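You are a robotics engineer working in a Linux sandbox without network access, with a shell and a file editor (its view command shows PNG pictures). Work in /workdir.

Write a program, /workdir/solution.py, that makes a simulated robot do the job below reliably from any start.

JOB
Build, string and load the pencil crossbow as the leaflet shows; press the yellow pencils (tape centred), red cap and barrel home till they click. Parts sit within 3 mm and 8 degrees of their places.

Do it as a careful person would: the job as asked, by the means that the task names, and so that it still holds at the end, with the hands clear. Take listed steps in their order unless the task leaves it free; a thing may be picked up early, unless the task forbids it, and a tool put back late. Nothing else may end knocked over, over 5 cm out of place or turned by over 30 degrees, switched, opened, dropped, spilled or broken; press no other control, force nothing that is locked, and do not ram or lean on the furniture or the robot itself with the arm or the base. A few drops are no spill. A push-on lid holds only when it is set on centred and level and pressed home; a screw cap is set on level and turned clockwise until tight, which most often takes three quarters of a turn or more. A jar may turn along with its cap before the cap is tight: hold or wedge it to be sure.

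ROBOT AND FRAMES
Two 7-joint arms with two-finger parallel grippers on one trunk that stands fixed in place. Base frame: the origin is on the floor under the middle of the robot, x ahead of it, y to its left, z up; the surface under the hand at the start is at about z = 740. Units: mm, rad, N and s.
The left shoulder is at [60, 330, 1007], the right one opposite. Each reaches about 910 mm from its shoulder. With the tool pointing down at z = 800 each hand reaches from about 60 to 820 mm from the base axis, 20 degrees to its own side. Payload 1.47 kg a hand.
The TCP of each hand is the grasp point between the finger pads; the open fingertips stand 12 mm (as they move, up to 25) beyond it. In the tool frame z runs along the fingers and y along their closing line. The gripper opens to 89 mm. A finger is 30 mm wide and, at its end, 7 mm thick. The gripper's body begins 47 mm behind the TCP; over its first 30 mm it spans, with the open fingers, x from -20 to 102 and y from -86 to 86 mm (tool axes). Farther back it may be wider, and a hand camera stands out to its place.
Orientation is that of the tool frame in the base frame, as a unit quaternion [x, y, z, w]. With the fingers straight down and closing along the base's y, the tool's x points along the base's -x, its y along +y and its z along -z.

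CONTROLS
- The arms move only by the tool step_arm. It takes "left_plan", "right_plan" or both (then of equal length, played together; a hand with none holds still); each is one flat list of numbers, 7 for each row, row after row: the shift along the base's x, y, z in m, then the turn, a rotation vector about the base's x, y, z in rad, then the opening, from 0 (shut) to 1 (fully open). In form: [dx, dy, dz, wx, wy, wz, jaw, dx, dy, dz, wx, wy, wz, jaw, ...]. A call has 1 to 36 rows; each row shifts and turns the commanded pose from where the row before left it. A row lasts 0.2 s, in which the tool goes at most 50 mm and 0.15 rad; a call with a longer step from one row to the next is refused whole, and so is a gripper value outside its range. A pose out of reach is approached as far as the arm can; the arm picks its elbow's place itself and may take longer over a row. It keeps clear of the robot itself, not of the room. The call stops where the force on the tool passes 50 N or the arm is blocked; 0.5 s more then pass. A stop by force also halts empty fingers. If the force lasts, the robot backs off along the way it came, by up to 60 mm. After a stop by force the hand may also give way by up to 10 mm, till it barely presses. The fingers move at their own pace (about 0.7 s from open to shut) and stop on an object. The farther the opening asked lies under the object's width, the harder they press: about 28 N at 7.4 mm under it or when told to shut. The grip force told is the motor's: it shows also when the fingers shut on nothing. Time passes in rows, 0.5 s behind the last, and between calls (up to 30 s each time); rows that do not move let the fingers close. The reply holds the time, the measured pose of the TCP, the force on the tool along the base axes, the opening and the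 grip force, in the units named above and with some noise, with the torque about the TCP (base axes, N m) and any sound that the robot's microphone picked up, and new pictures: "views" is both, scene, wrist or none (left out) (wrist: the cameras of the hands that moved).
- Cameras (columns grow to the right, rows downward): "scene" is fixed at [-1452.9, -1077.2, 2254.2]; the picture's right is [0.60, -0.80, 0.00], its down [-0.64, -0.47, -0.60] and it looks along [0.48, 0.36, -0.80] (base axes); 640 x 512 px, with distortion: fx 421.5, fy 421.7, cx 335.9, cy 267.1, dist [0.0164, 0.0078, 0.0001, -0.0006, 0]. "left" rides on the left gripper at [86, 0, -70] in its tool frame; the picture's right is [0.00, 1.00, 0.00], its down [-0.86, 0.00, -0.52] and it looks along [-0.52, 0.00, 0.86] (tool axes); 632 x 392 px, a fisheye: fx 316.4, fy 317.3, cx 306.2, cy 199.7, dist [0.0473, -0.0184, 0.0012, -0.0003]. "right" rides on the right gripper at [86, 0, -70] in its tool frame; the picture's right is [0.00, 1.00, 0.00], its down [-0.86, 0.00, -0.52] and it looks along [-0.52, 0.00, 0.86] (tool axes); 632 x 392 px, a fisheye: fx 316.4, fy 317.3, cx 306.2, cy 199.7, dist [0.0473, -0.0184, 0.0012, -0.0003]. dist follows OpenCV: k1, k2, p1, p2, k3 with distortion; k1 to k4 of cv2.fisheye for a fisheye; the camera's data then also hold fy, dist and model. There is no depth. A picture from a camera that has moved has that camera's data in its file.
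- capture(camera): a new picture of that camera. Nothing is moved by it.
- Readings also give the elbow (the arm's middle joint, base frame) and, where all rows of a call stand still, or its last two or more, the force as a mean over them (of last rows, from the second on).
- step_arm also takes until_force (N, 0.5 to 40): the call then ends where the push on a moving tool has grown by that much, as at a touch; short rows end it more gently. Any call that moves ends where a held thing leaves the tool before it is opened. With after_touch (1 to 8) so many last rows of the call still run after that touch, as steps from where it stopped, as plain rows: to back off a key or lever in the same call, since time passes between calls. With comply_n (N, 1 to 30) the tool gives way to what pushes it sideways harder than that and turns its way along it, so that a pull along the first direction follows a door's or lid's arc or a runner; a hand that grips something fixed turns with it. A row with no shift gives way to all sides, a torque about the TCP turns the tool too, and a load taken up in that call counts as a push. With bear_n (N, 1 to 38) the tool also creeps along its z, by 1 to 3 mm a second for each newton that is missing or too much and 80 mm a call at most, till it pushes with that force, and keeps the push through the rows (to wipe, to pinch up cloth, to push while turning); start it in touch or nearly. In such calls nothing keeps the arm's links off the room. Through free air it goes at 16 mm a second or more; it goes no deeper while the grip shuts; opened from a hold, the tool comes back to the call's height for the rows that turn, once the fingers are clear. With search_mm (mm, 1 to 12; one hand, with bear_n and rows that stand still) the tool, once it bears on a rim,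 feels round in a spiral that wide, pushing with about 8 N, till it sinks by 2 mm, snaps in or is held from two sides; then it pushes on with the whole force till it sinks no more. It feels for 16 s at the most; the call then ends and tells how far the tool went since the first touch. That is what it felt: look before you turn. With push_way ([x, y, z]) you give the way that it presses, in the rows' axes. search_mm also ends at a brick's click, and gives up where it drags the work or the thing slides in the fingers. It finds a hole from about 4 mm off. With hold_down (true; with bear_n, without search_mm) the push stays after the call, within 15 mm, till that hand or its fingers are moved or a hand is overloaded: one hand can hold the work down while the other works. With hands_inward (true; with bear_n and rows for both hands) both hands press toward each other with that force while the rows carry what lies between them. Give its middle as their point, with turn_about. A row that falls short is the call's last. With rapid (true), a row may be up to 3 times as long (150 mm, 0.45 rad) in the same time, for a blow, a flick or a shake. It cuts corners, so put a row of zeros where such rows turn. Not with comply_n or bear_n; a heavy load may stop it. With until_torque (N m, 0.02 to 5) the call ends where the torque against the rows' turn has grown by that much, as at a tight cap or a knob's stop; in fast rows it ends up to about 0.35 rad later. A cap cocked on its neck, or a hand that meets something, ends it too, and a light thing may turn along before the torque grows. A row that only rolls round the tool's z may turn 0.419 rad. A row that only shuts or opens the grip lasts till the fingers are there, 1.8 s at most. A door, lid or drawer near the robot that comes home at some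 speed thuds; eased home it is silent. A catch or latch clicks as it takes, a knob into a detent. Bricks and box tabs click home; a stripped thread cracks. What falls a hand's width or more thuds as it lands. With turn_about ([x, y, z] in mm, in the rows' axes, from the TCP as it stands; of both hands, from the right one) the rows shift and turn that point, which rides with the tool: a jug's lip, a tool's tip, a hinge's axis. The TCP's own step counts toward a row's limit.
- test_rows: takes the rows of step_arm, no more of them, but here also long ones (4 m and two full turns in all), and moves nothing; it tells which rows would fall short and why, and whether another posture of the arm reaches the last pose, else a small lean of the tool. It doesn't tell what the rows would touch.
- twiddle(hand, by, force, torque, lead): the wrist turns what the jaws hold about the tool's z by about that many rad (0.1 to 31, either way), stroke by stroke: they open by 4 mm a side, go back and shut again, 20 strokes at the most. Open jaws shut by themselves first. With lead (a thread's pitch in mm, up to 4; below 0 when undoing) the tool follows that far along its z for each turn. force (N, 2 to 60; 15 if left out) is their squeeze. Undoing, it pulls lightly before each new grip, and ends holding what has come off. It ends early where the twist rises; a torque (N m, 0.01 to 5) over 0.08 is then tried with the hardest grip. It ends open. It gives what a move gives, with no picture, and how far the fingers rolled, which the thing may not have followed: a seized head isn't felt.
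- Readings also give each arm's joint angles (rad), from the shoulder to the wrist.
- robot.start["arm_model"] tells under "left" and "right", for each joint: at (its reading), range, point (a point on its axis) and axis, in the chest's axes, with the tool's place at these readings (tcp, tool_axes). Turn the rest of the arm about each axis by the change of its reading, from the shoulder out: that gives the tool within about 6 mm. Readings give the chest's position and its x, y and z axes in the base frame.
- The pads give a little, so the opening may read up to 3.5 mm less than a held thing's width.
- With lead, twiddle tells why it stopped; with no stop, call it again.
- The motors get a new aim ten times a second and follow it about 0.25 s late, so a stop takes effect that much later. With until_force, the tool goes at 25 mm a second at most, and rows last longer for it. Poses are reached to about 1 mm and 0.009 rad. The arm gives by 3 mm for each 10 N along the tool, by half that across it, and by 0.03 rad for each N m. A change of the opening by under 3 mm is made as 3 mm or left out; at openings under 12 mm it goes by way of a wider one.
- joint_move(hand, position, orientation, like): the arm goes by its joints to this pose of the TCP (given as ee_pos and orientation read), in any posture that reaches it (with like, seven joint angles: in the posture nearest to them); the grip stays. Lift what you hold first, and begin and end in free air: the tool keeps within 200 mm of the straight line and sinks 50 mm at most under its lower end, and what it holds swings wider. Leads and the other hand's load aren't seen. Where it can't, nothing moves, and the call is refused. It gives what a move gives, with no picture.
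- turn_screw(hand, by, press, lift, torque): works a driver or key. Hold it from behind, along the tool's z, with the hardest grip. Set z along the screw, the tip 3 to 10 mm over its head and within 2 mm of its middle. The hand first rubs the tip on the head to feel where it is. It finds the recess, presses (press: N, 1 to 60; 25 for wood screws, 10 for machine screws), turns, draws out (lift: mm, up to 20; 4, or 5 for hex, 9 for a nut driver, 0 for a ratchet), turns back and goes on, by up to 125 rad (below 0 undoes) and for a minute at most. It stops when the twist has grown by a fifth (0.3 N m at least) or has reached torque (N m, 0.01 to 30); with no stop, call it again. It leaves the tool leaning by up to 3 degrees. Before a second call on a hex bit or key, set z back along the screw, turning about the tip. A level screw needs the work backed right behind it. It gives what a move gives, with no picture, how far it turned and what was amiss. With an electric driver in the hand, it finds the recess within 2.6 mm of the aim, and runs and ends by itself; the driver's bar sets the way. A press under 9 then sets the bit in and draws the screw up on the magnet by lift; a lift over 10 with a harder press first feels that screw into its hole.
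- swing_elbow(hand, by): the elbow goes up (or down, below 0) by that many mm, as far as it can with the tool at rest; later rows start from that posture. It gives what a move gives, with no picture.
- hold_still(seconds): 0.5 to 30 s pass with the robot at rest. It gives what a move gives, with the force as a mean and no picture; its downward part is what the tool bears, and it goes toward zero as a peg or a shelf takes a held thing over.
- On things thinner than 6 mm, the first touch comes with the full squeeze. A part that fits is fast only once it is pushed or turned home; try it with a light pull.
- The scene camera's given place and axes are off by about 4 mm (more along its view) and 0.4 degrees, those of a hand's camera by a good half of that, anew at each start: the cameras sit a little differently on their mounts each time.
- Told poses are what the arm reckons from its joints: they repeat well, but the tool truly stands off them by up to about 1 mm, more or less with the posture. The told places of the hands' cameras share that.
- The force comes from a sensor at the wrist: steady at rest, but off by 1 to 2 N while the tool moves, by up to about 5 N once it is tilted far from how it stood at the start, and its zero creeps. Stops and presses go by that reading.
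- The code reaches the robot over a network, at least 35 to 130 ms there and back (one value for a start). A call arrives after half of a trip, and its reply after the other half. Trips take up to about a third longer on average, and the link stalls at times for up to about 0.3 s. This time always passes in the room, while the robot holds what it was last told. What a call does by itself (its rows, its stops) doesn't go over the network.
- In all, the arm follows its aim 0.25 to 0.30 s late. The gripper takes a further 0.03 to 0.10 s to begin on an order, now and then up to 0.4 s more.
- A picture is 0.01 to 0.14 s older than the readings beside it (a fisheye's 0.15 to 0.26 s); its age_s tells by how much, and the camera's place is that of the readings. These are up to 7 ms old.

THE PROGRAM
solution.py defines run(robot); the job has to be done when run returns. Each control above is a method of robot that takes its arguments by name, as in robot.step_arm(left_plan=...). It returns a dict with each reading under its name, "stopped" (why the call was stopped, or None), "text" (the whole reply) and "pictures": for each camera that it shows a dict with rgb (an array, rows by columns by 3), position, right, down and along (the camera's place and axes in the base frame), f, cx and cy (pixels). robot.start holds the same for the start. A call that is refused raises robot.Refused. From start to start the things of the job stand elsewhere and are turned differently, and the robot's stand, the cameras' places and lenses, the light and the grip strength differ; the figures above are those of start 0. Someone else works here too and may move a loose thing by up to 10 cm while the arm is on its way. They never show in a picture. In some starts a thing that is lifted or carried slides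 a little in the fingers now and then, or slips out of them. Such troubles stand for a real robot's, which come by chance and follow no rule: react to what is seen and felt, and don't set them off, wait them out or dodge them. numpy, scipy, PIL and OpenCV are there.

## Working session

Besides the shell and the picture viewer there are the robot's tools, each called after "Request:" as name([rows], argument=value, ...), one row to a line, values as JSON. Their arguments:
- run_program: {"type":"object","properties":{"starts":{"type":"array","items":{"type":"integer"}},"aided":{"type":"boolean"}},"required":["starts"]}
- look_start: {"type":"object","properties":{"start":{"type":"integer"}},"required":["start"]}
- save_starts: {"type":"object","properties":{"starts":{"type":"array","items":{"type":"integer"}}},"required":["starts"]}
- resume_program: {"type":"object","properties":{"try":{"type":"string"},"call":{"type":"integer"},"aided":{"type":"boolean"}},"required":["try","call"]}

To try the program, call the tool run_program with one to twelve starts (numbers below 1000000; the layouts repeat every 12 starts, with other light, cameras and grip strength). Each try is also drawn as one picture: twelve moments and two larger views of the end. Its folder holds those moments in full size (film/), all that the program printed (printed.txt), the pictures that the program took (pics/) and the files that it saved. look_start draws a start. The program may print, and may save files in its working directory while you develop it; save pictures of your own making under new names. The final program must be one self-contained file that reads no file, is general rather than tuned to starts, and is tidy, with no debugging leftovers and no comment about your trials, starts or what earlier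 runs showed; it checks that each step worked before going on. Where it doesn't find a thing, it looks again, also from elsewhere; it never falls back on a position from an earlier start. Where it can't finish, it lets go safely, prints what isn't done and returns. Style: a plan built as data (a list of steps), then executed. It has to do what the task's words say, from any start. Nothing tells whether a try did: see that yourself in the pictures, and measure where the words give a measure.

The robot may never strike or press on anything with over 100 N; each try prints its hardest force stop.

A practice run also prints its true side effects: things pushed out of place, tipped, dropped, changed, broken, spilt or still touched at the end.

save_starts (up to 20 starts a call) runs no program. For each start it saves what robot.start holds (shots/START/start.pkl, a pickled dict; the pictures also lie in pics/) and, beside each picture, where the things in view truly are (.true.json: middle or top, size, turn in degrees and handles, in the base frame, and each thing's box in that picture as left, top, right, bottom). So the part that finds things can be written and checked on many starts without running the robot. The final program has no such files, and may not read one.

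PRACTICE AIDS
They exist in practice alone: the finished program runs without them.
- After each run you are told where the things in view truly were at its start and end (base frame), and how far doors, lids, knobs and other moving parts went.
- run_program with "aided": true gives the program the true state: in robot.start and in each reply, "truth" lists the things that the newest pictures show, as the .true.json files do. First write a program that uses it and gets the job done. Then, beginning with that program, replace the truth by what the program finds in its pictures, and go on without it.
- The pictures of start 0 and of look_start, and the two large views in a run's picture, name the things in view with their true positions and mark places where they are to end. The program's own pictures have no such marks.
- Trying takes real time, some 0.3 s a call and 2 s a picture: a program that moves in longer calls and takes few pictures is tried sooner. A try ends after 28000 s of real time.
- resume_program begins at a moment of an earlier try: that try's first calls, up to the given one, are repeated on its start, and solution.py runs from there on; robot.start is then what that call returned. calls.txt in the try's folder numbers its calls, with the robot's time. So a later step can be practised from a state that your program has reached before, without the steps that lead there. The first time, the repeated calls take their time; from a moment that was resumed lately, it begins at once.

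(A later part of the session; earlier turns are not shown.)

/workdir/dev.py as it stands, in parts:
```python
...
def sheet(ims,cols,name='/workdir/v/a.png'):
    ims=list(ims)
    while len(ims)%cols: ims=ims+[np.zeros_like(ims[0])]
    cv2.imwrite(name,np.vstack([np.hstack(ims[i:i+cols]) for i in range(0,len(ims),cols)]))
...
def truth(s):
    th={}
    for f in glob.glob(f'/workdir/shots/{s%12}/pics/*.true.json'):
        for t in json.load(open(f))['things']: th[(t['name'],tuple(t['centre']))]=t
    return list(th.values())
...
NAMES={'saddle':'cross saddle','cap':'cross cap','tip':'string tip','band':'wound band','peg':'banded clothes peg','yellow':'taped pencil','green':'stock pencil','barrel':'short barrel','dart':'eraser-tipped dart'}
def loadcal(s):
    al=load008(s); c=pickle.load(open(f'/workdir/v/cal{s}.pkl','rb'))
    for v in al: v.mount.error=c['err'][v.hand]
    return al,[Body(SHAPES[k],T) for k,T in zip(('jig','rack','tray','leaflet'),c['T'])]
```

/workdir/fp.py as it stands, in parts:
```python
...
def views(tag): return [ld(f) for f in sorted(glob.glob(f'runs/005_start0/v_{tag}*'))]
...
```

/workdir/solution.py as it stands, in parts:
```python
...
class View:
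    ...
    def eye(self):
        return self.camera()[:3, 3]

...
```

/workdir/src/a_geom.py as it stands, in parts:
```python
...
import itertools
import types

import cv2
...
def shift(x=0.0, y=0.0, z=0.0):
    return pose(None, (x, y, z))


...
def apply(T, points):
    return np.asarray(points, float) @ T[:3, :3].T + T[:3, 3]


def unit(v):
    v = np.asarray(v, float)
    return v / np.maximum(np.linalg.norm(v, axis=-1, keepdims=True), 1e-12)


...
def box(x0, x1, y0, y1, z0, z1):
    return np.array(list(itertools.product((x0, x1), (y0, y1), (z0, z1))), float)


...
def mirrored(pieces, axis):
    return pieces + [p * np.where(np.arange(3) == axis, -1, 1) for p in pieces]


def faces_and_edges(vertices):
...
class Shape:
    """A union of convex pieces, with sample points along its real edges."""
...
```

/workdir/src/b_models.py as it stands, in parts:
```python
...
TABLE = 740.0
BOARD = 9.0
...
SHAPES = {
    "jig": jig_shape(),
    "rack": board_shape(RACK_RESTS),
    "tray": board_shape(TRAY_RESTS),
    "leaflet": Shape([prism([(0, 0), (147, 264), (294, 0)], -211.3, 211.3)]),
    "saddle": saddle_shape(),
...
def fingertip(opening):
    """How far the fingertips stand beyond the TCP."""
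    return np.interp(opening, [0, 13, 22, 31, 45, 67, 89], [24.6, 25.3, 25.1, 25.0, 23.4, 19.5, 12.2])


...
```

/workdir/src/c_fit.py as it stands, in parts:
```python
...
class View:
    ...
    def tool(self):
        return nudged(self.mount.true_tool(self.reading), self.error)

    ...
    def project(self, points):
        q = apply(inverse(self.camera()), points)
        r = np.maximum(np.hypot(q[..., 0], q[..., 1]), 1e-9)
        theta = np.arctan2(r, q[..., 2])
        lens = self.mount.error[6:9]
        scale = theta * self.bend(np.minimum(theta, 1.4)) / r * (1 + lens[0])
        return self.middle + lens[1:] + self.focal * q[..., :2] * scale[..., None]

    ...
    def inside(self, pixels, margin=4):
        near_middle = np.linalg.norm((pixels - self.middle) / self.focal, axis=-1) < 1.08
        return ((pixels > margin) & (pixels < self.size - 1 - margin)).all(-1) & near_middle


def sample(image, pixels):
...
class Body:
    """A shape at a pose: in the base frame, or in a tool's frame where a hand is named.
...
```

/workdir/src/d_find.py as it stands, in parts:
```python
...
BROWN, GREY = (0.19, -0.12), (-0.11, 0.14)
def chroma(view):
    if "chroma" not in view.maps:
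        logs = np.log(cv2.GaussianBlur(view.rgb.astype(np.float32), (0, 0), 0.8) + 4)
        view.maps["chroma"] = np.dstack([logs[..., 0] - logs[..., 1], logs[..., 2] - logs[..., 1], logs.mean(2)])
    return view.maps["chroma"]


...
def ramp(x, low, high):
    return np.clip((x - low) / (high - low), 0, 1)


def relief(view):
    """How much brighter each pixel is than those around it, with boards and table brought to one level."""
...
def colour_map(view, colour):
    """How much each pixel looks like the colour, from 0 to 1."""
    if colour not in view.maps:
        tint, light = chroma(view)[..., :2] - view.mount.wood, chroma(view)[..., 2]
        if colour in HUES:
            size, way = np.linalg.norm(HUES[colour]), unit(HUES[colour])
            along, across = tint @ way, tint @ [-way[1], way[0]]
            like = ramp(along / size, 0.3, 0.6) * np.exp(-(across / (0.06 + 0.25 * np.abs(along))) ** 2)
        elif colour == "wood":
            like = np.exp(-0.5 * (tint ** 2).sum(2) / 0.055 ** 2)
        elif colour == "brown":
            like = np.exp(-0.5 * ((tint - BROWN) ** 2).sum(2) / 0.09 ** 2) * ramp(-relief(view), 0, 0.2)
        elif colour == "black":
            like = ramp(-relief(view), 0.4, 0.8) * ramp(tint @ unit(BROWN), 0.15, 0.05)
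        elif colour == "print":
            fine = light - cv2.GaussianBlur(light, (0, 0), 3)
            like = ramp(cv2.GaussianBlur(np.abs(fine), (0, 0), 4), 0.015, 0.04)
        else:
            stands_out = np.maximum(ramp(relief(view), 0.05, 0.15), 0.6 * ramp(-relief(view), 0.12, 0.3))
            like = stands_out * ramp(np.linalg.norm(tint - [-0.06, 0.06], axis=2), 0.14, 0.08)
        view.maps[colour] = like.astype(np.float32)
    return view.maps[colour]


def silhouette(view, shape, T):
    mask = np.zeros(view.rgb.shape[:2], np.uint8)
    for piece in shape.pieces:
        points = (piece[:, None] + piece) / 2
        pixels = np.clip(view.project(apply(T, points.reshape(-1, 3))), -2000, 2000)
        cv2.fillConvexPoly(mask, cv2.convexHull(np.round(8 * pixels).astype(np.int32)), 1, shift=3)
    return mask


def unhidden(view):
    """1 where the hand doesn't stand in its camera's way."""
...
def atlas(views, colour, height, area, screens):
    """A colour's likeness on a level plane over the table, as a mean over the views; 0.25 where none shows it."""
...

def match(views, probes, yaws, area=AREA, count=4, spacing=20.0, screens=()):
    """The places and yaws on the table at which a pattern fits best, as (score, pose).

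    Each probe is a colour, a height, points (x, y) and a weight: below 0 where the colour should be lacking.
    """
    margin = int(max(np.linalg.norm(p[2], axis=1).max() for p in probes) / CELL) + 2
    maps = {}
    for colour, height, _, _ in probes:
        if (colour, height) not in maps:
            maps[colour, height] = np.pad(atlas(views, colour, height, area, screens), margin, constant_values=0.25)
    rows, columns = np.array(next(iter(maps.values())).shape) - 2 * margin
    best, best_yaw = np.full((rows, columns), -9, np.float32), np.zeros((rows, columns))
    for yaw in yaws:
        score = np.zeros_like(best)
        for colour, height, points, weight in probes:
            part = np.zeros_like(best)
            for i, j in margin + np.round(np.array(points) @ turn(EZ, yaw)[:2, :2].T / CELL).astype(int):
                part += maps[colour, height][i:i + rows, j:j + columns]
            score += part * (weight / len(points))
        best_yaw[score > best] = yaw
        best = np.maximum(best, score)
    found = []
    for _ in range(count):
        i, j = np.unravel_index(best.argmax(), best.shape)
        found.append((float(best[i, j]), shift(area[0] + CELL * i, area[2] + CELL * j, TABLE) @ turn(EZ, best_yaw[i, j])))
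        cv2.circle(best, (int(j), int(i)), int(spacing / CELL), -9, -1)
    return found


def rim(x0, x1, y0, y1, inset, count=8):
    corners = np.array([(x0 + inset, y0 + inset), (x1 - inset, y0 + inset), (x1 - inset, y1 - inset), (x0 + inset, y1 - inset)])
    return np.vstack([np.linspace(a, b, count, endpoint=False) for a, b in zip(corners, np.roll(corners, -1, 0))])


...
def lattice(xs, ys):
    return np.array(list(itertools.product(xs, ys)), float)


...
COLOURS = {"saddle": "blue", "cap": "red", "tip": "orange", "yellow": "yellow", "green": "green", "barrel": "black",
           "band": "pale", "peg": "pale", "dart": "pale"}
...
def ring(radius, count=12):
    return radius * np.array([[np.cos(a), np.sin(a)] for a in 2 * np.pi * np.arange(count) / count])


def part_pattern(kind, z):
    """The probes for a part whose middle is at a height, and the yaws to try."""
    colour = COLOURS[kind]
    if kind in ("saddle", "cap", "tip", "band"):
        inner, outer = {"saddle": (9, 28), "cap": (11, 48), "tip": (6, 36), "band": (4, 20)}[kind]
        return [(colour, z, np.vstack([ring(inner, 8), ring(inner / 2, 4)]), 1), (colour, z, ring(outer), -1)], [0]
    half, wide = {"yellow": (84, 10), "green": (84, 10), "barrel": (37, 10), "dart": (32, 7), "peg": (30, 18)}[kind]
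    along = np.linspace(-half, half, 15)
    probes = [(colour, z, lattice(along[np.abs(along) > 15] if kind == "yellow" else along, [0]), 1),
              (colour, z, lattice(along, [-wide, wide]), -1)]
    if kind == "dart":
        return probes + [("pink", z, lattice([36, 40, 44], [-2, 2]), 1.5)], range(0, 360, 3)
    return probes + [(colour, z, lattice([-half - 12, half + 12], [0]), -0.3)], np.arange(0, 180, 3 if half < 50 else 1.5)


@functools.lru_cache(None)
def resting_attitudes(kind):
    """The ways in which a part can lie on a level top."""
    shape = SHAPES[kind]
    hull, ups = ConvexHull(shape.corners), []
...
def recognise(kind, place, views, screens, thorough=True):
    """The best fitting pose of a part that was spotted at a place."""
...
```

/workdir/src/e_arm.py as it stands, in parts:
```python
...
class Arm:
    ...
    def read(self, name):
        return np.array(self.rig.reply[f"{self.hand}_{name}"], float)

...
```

View /workdir/v/a.png

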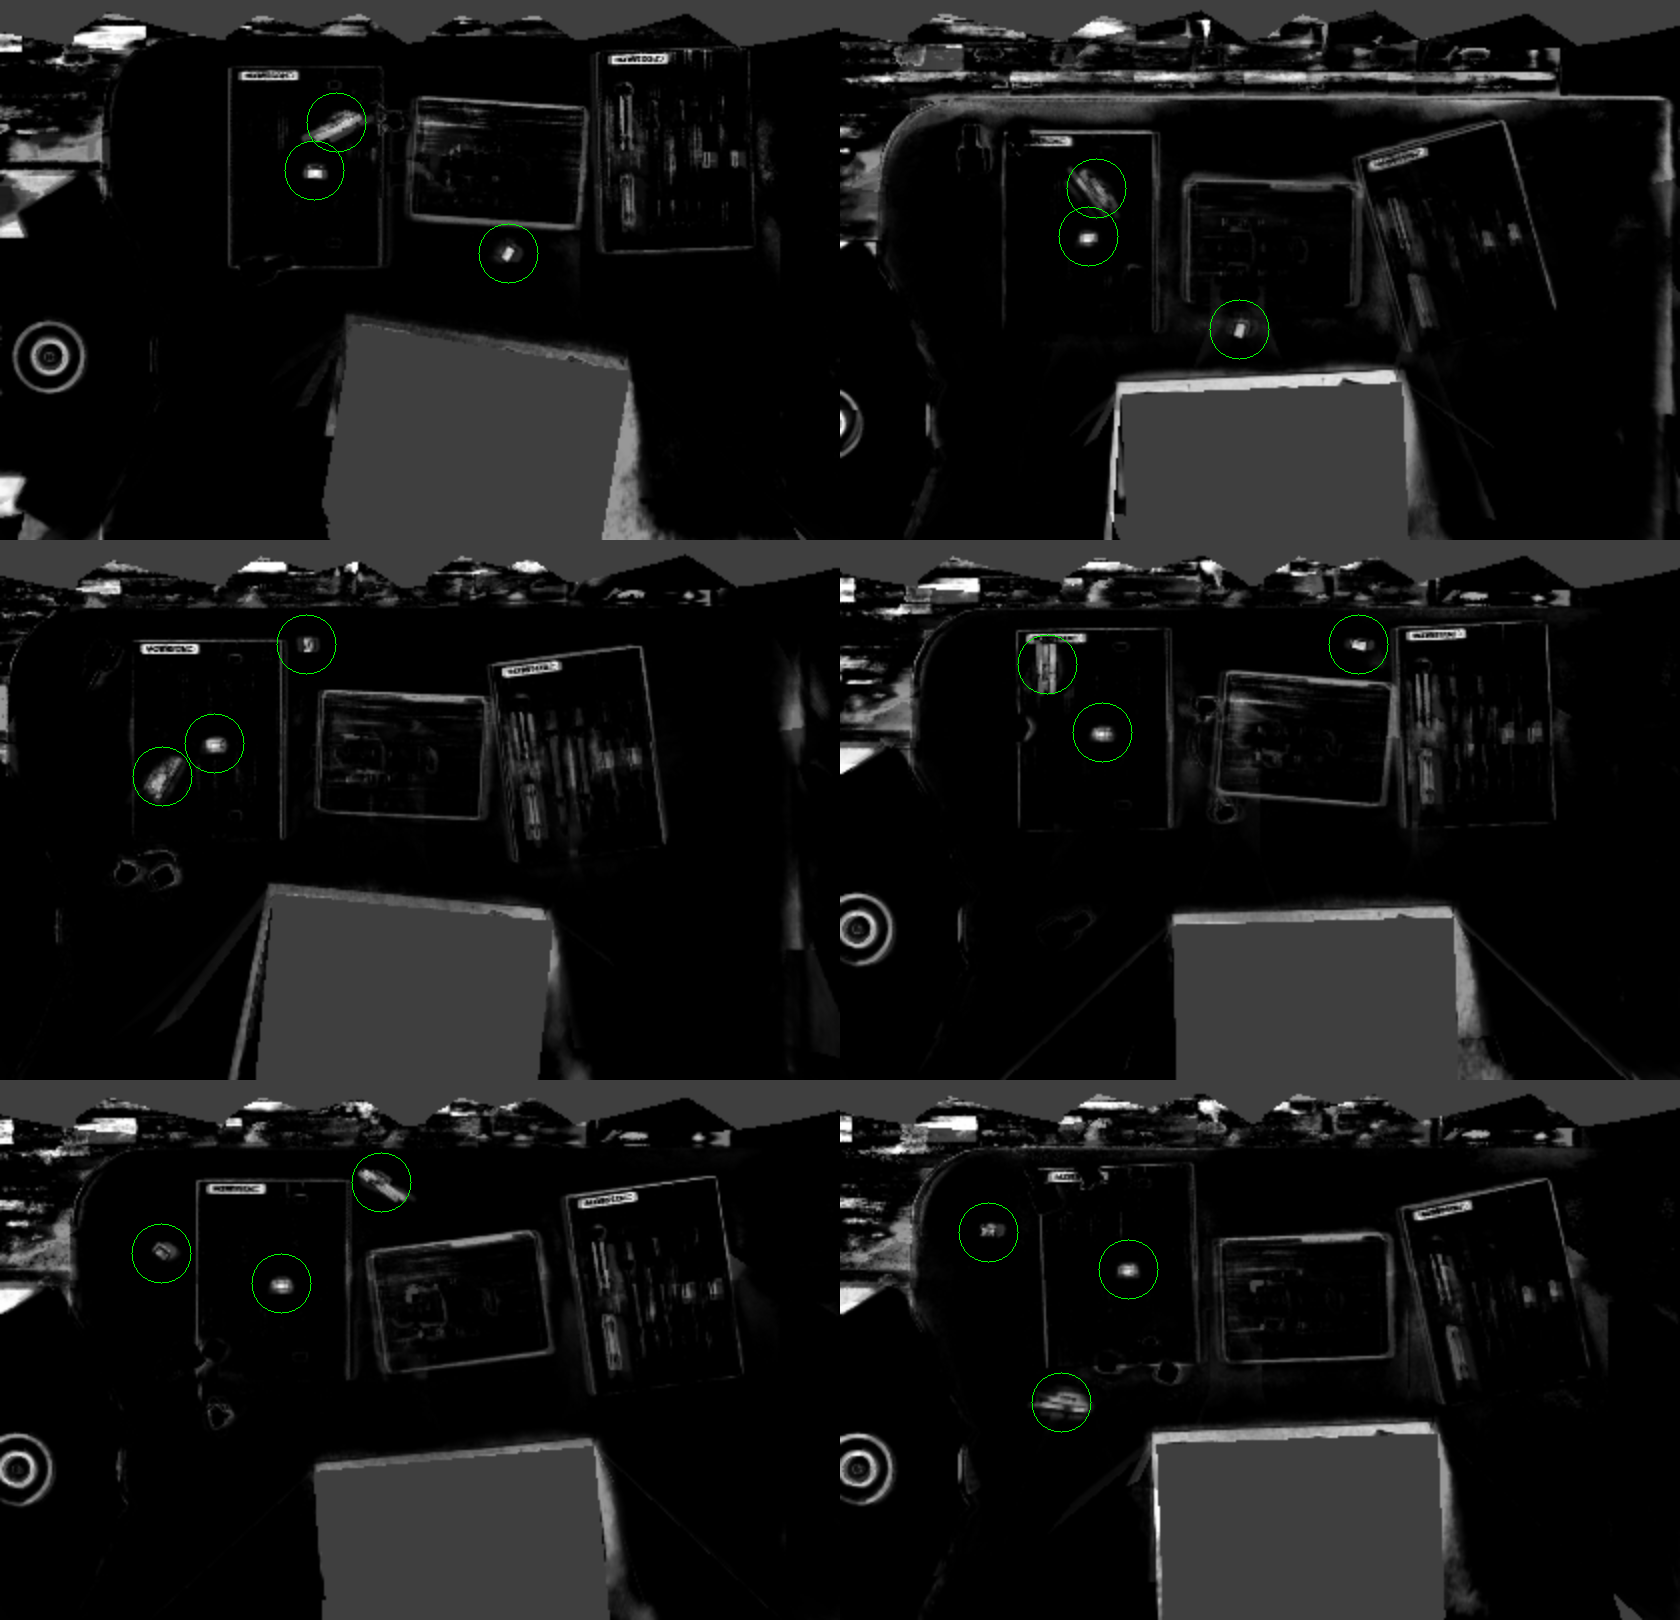

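```bash
cd /workdir && python - <<'E'
s=open('src/d_find.py').read()
s=s.replace('''        elif colour == "print":''','''        elif colour == "top":
            between_both = np.clip(tint @ unit(GREY), 0, np.linalg.norm(GREY))[..., None] * unit(GREY)
            like = ramp(np.linalg.norm(tint - between_both, axis=2), 0.09, 0.04) * ramp(light - np.percentile(light, 90), -0.75, -0.5)
            like = like * ramp(np.abs(relief(view)), 0.14, 0.05)
        elif colour == "print":''')
a=s.index('    colour = COLOURS[kind]\n    if kind in'); b=s.index('@functools.lru_cache(None)\ndef resting')
s=s[:a]+'''    colour = COLOURS[kind]
    if kind in ("saddle", "cap", "tip", "band"):
        inner, outer = {"saddle": (9, 28), "cap": (11, 48), "tip": (6, 36), "band": (5, 22)}[kind]
        around = ("top", z, ring(outer), 1) if kind == "band" else (colour, z, ring(outer), -1)
        return [(colour, z, np.vstack([ring(inner, 8), ring(inner / 2, 4)]), 1), around], [0]
    if kind == "peg":
        return [(colour, z, lattice(range(-30, 31, 6), [-3, 3]), 1), ("top", z, rim(-54, 54, -26, 26, 0, 5), 1)], range(0, 180, 10)
    half = {"yellow": 84, "green": 84, "barrel": 37, "dart": 32}[kind]
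    along = np.linspace(-half, half, 15)
    probes = [(colour, z, lattice(along[np.abs(along) > 15] if kind == "yellow" else along, [0]), 1),
              (colour, z, lattice(along, [-10, 10]), -1)]
    if kind == "dart":
        return probes + [("pink", z, lattice([36, 40, 44], [-2, 2]), 1.5)], range(0, 360, 3)
    return probes + [(colour, z, lattice([-half - 12, half + 12], [0]), -0.3)], np.arange(0, 180, 3 if half < 50 else 1.5)


'''+s[b:]
open('src/d_find.py','w').write(s)
E
cat > t3.py <<'E'
from dev import *
for s in range(12):
    al,F=loadcal(s); vs=[v for v in al if v.tag=='survey']; t0=time.time()
    for k in ('peg','band'):
        out=''
        tt=np.array([t['centre'] for t in truth(s) if t['name']==NAMES[k]])
        pr,yaws=part_pattern(k,16)
        m=match(vs,pr,yaws,count=8,screens=F[3:],spacing=20 if k=='band' else 32)
        for sc,T in m:
            P=T[:3,3]+[0,0,12]
            near=sorted([v for v in vs if v.inside(v.project(P),20) and sample(unhidden(v),v.project(P))>.9],key=lambda v:np.linalg.norm(v.eye()-P))[:3]
            b=recognise(k,P,near,F,False)[0] if near else None
            d=np.linalg.norm(tt[:,:2]-T[:2,3],axis=1).min()
            out+=f' {sc:.2f}/{b.score if b else 0:.2f}'+(f'[{d:.0f},{np.linalg.norm(tt-apply(b.T,b.shape.centre),axis=1).min():.0f}]' if d<20 else '')
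        print(s,k,out,round(time.time()-t0,1),flush=True)
E
python t3.py
```

```text
0 peg  1.47/0.60[3,3] 1.41/0.67 1.39/0.24 1.32/0.69 1.30/0.29 1.27/0.29 1.24/0.47 1.23/0.65 6.3
0 band  1.64/0.70[3,3] 1.58/0.85 1.47/0.68[3,2] 1.45/0.73 1.44/0.60 1.43/0.48 1.40/0.60 1.35/0.68 11.1
1 peg  1.38/0.41 1.32/0.40 1.30/0.35 1.29/0.33 1.26/0.27 1.26/0.44[3,10] 1.25/0.34 1.25/0.30 7.7
1 band  1.69/0.67[2,2] 1.58/0.68 1.52/0.73[2,2] 1.50/0.58 1.48/0.27 1.46/0.42 1.38/0.40 1.34/0.35 13.0
2 peg  1.42/0.71 1.37/0.62 1.33/0.44[9,18] 1.31/0.00 1.30/0.42 1.26/0.46 1.21/0.46 1.21/0.41 6.8
2 band  1.61/0.71[1,3] 1.41/0.74 1.37/0.63 1.37/0.57 1.29/0.00 1.29/0.00 1.28/0.56 1.28/0.81 10.5
3 peg  1.47/0.57 1.33/0.51 1.30/0.35 1.24/0.44[14,34] 1.22/0.30 1.21/0.47 1.20/0.34 1.19/0.37 6.0
3 band  1.56/0.64 1.54/0.71 1.48/0.81 1.47/0.50 1.43/0.76[1,1] 1.42/0.43 1.41/0.29 1.41/0.48 11.1
4 peg  1.55/0.52 1.46/0.45[9,11] 1.41/0.65 1.27/0.51 1.24/0.26 1.20/0.21 1.19/0.38 1.18/0.56 6.9
4 band  1.56/0.86 1.52/0.69[6,3] 1.52/0.73[4,3] 1.47/0.76 1.45/0.67 1.40/0.66 1.40/0.71 1.36/0.60 11.3
5 peg  1.67/0.39 1.64/0.30 1.50/0.28 1.49/0.29 1.49/0.24 1.48/0.47 1.47/0.37 1.46/0.37 6.1
5 band  1.74/0.66[2,7] 1.70/0.51 1.69/0.55 1.62/0.40 1.59/0.75[1,4] 1.59/0.69 1.57/0.61 1.55/0.47 10.4
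6 peg  1.43/0.52[5,11] 1.39/0.58 1.37/0.55 1.32/0.49 1.30/0.46 1.30/0.50 1.30/0.00 1.29/0.53 6.4
6 band  1.62/0.76[0,2] 1.60/0.67[4,2] 1.52/0.69 1.51/0.67 1.41/0.71 1.39/0.64 1.37/0.61 1.34/0.79 10.8
7 peg  1.51/0.62[6,2] 1.39/0.67 1.37/0.46 1.36/0.47 1.33/0.43 1.28/0.45 1.27/0.64 1.25/0.47 5.9
7 band  1.56/0.90[3,1] 1.53/0.76 1.47/0.68 1.43/0.66 1.42/0.71 1.41/0.68[3,2] 1.40/0.73 1.40/0.67 10.3
8 peg  1.41/0.71 1.39/0.64 1.32/0.38 1.30/0.39[8,16] 1.25/0.31 1.22/0.60 1.21/0.69 1.19/0.26 7.2
8 band  1.67/0.61[4,3] 1.55/0.63[2,4] 1.46/0.82 1.40/0.82 1.28/0.82 1.26/0.54 1.24/0.75 1.21/0.46 12.7
9 peg  1.47/0.70 1.33/0.53 1.32/0.37 1.30/0.57 1.23/0.47 1.23/0.44 1.21/0.48 1.17/0.38 6.6
9 band  1.51/0.66[2,3] 1.45/0.90 1.42/0.56 1.38/0.64 1.35/0.66 1.31/0.68 1.29/0.57 1.27/0.48 10.1
10 peg  1.47/0.47 1.40/0.61[7,2] 1.37/0.44 1.29/0.44 1.28/0.53 1.27/0.44 1.26/0.38 1.26/0.40 6.6
10 band  1.52/0.70 1.47/0.66[3,2] 1.47/0.69 1.41/0.69 1.37/0.71 1.36/0.77[6,2] 1.36/0.55 1.36/0.54 9.9
11 peg  1.51/0.62 1.47/0.58[6,25] 1.40/0.66 1.32/0.49 1.29/0.59 1.28/0.58 1.27/0.42 1.25/0.57 6.1
11 band  1.50/0.59[2,1] 1.49/0.83 1.48/0.79 1.45/0.67 1.39/0.00 1.32/0.79 1.30/0.78 1.28/0.53 10.0
```

```bash
cd /workdir && cat > t4.py <<'E'
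from dev import *
ims=[]
for s in (0,1,2,5,7,10):
    al,F=loadcal(s); vs=[v for v in al if v.tag=='survey']
    A=atlas(vs,'top',2,AREA,F[3:]); im=cv2.cvtColor(cv2.resize((255*A).astype(np.uint8),None,fx=1.5,fy=1.5),cv2.COLOR_GRAY2BGR)
    ims.append(im)
al,F=loadcal(3); vs=[v for v in al if v.tag=='survey']
g=np.dstack(np.meshgrid(np.arange(-126,126,.4),np.arange(-162,0,.4))+(np.full((405,630),9.),))
for b,v in((F[1],vs[0]),(F[2],vs[5])):
    ims.append(np.ascontiguousarray(sample(v.rgb,v.project(apply(b.T,g)))[:,:,::-1]))
sheet(ims,2)
E
python t4.py
```

```text
(no output)
```

View /workdir/v/a.png

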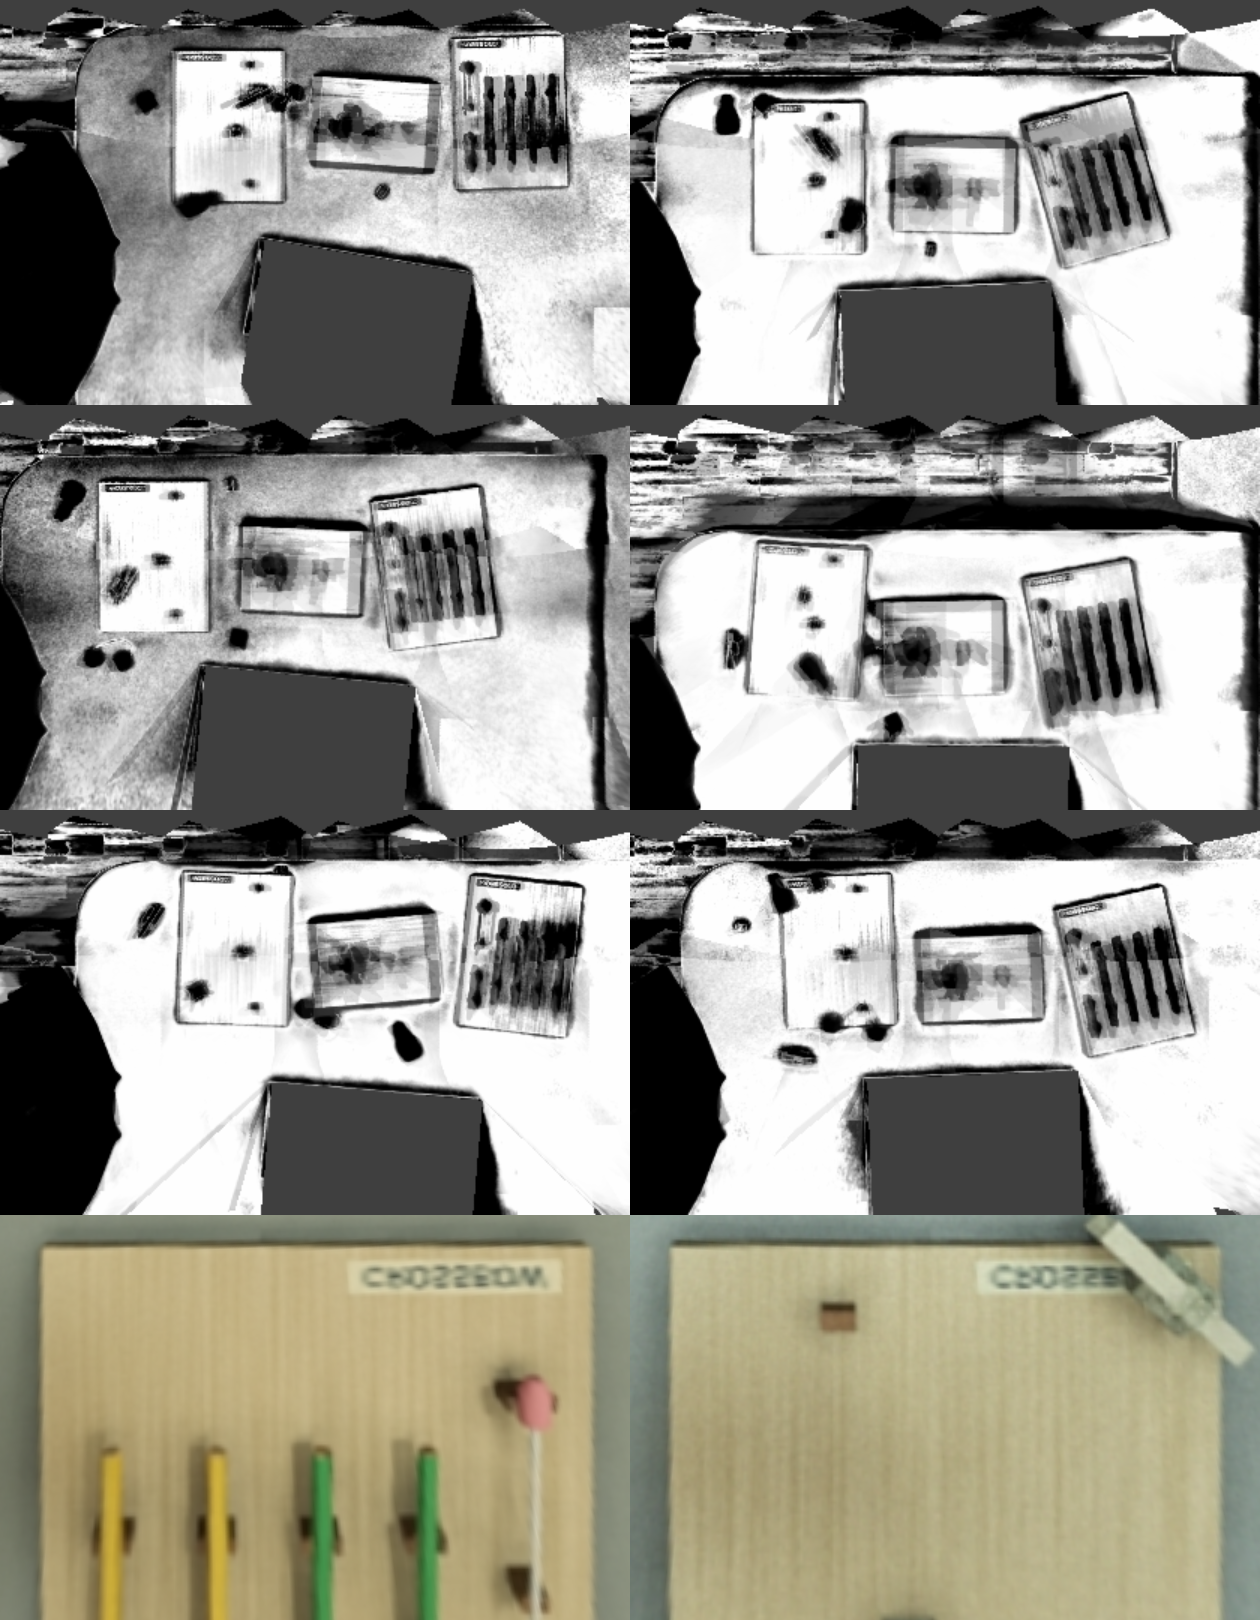

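```bash
cd /workdir && python - <<'E'
s=open('src/d_find.py').read()
a=s.index('def silhouette('); b=s.index('def match(')
s=s[:a]+'''def outline_mask(view, pieces, T, margin):
    """1 in the picture where convex pieces stand, and for a margin of pixels around them."""
    mask = np.zeros(view.rgb.shape[:2], np.uint8)
    for piece in pieces:
        pixels = view.project(apply(T, ((piece[:, None] + piece) / 2).reshape(-1, 3)))
        cv2.fillConvexPoly(mask, cv2.convexHull(np.clip(pixels, -2000, 2000).round().astype(np.int32)), 1)
    return cv2.dilate(mask, np.ones((2 * margin + 1,) * 2))


def finger_mask(view):
    """1 where the hand stands in its camera's way."""
    if "fingers" not in view.maps:
        outline = zip(view.opening / 2 + np.array([0, 12, 0, 45]), fingertip(view.opening) - np.array([0, 0, 60, 60]))
        pieces = mirrored([np.array([[x, y, z] for y, z in outline for x in (-18, 18)])], 1)
        view.maps["fingers"] = outline_mask(view, pieces, view.tool(), 4)
    return view.maps["fingers"]


def shows(view, point, margin=15):
    pixel = view.project(point)
    return bool(view.inside(pixel, margin)) and not sample(finger_mask(view), pixel)


# ---------------------------------------------------------------- searching the table

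CELL = 3.0
AREA = (150, 960, -560, 700)


def atlas(views, colour, height, area, known):
    """A colour's likeness on a level plane over the table, as a mean over the views. Known bodies are left out."""
    x, y = np.meshgrid(np.arange(*area[:2], CELL), np.arange(*area[2:], CELL), indexing="ij")
    points = np.dstack([x, y, np.full(x.shape, TABLE + height)])
    total, weights = np.zeros(x.shape), np.full(x.shape, 1e-3)
    for view in views:
        like = colour_map(view, colour)
        for body in known:
            like = np.where(outline_mask(view, body.shape.pieces, body.T, 3), np.float32(colour == "top"), like)
        pixels = view.project(points)
        weight = view.inside(pixels) * (1 - sample(finger_mask(view), pixels)) * unit(view.eye() - points)[..., 2] ** 3
        total += weight * sample(like, pixels)
        weights += weight
    return (total / weights).astype(np.float32)


'''+s[b:]
s=s.replace("spacing=20.0, screens=()):","spacing=20.0, known=()):").replace("np.pad(atlas(views, colour, height, area, screens), margin, constant_values=0.25)","np.pad(atlas(views, colour, height, area, known), margin)")
s=s.replace('''        around = ("top", z, ring(outer), 1) if kind == "band" else (colour, z, ring(outer), -1)
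        return [(colour, z, np.vstack([ring(inner, 8), ring(inner / 2, 4)]), 1), around], [0]''','''        probes = [(colour, z, np.vstack([ring(inner, 8), ring(inner / 2, 4)]), 1), (colour, z, ring(outer), -1)]
        return probes + [("top", z, ring(outer), 0.3)] * (kind == "band"), [0]''')
s=s.replace('''        return [(colour, z, lattice(range(-30, 31, 6), [-3, 3]), 1), ("top", z, rim(-54, 54, -26, 26, 0, 5), 1)], range(0, 180, 10)''','''        around = rim(-54, 54, -26, 26, 0, 5)
        return [(colour, z, lattice(range(-30, 31, 6), [-6, 0, 6]), 1), (colour, z, around, -1), ("top", z, around, 0.3)], range(0, 180, 10)''')
open('src/d_find.py','w').write(s)
s=open('src/a_geom.py').read()
s=s.replace("import types\n","")
open('src/a_geom.py','w').write(s)
s=open('src/b_models.py').read()
s=s.replace('''    "leaflet": Shape''','''    "label": Shape([box(13, 99, -144, -130, BOARD - 1, BOARD)]),
    "leaflet": Shape''')
open('src/b_models.py','w').write(s)
E
cat > t3.py <<'E'
from dev import *
for s in range(12):
    al,F=loadcal(s); vs=[v for v in al if v.tag=='survey']; t0=time.time()
    known=[F[3],Body(SHAPES['label'],F[1].T),Body(SHAPES['label'],F[2].T)]
    for k,n in (('yellow',2),('barrel',1),('dart',1)):
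        pr,yaws=part_pattern(k,25)
        for sc,T in match(vs,pr,yaws,count=n,spacing=32,known=known[:1]): known.append(Body(SHAPES[k],T@shift(31.5*(k=='dart'),0,25)))
    front=min(apply(b.T,b.shape.corners)[:,0].min() for b in F[:3])
    for k in ('peg','band'):
        out=''
        tt=np.array([t['centre'] for t in truth(s) if t['name']==NAMES[k]])
        pr,yaws=part_pattern(k,17)
        m=match(vs,pr,yaws,area=(front-25,)+AREA[1:],count=6,known=known,spacing=20 if k=='band' else 32)
        for sc,T in m:
            d=np.linalg.norm(tt[:,:2]-T[:2,3],axis=1).min()
            out+=f' {sc:.2f}'+(f'[{d:.0f}]' if d<20 else f'({T[0,3]:.0f},{T[1,3]:.0f})')
            if k=='peg' and d<20: known.append(Body(Shape([box(-40,40,-12,12,0,25)]),T))
        print(s,k,out,round(time.time()-t0,1),flush=True)
E
python t3.py
```

```text
0 peg  0.96(205,-398) 0.85(889,-548) 0.80[3] 0.75(202,-368) 0.69(427,-506) 0.66(208,-431) 1.1
0 band  1.12[4] 0.92[3] 0.84(910,-551) 0.82(208,-443) 0.82(220,-545) 0.79(496,-542) 1.3
1 peg  0.62[7] 0.53(509,-200) 0.52(404,-512) 0.51(503,-170) 0.50(386,676) 0.50(629,55) 1.0
1 band  1.08[3] 0.87[2] 0.70(344,-554) 0.64(512,-557) 0.60(515,-515) 0.58(779,-557) 1.2
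2 peg  0.64[6] 0.57(455,-227) 0.55(452,-257) 0.54(383,97) 0.49(530,-326) 0.49(482,-245) 1.1
2 band  1.05[1] 0.66[3] 0.63(386,127) 0.59(383,52) 0.56(386,106) 0.55(383,85) 1.2
3 peg  0.87(520,-533) 0.54(541,-557) 0.51(370,-248) 0.51(499,-137) 0.50(430,157) 0.48(418,187) 1.0
3 band  0.97[2] 0.83(346,-554) 0.81(514,-521) 0.78(520,-551) 0.70(538,-554) 0.68(373,-239) 1.2
4 peg  0.76[6] 0.68(475,-536) 0.56(253,-461) 0.54(439,-179) 0.52(391,-464) 0.52(790,379) 1.0
4 band  0.99[3] 0.96[2] 0.87(256,-473) 0.78(334,-551) 0.76(478,-554) 0.60(469,-524) 1.2
5 peg  0.66(424,-476) 0.60(559,-203) 0.59(400,-131) 0.58(400,-98) 0.56[9] 0.54(400,-164) 1.0
5 band  1.09[3] 0.95[1] 0.73(577,-44) 0.60(400,-104) 0.60(397,-80) 0.57(400,-125) 1.2
6 peg  0.74[4] 0.63(397,-515) 0.62(391,139) 0.54(439,-191) 0.52(436,-161) 0.51(397,169) 1.1
6 band  1.00[2] 0.97[3] 0.75(331,-548) 0.72(256,-497) 0.69(394,106) 0.68(394,175) 1.2
7 peg  0.73[4] 0.63(471,-509) 0.60(933,-542) 0.59(255,-461) 0.58(843,409) 0.53(348,229) 1.0
7 band  0.94[1] 0.92[3] 0.77(537,-542) 0.76(252,-464) 0.72(330,-542) 0.64(249,-437) 1.2
8 peg  0.74[10] 0.57(398,-260) 0.56(395,-230) 0.50(272,-176) 0.49(548,85) 0.49(395,-554) 1.1
8 band  1.03[5] 0.99[3] 0.90(416,-557) 0.56(377,-557) 0.55(356,-557) 0.48(491,85) 1.3
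9 peg  0.70(474,-539) 0.61[3] 0.56(390,163) 0.53(456,-143) 0.50(396,-464) 0.49(393,133) 1.0
9 band  0.97[2] 0.81(336,-542) 0.78(480,-551) 0.62(393,127) 0.62(384,190) 0.60(468,-530) 1.2
10 peg  0.68[7] 0.67(477,-542) 0.58(381,181) 0.54(255,-467) 0.53(387,151) 0.50(378,217) 1.1
10 band  0.98[3] 0.88(255,-476) 0.86(333,-548) 0.75(489,-554) 0.71[6] 0.64(471,-545) 1.2
11 peg  0.76[5] 0.66(206,-419) 0.64(371,-527) 0.54(371,-314) 0.54(389,-179) 0.51(404,-206) 1.1
11 band  1.00[1] 0.89(203,-437) 0.72(203,-410) 0.67[2] 0.57(203,-389) 0.53(416,-509) 1.3
```

```bash
cd /workdir && cat > t4.py <<'E'
from dev import *
ims=[]
for s in (0,3,5,7,9,10):
    al,F=loadcal(s); vs=[v for v in al if v.tag=='survey']
    for v in vs:
        c=chroma(v)*np.float32([1.5,1.5,1])
        g=np.sqrt(sum(cv2.Sobel(c,-1,*d,scale=.125)**2 for d in((1,0),(0,1))).sum(2))
        e=ramp(g,0.018,0.04)
        m=np.zeros(e.shape,np.uint8)
        for b in F[:3]:
            for piece in b.shape.pieces[:1]:
                for a,c_,_,_ in faces_and_edges(piece)[1]:
                    cv2.polylines(m,[v.project(apply(b.T,np.linspace(piece[a],piece[c_],12))).round().astype(np.int32)],False,1,7)
            m|=outline_mask(v,b.shape.pieces[1:],b.T,4)
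        v.maps['x']=cv2.GaussianBlur((e*(1-m)).astype(np.float32),(0,0),2)
    A=atlas(vs,'x',14,AREA,[F[3],Body(SHAPES['label'],F[1].T),Body(SHAPES['label'],F[2].T)]); im=cv2.cvtColor(cv2.resize((255*A).astype(np.uint8),None,fx=2,fy=2),cv2.COLOR_GRAY2BGR)
    for t in truth(s):
        if t['name'] in(NAMES['band'],NAMES['peg']): cv2.circle(im,(int((t['centre'][1]-AREA[2])/1.5),int((t['centre'][0]-AREA[0])/1.5)),30,(0,255,0),1)
    ims.append(im)
sheet(ims,2)
E
python t4.py
```

```text
(no output)
```

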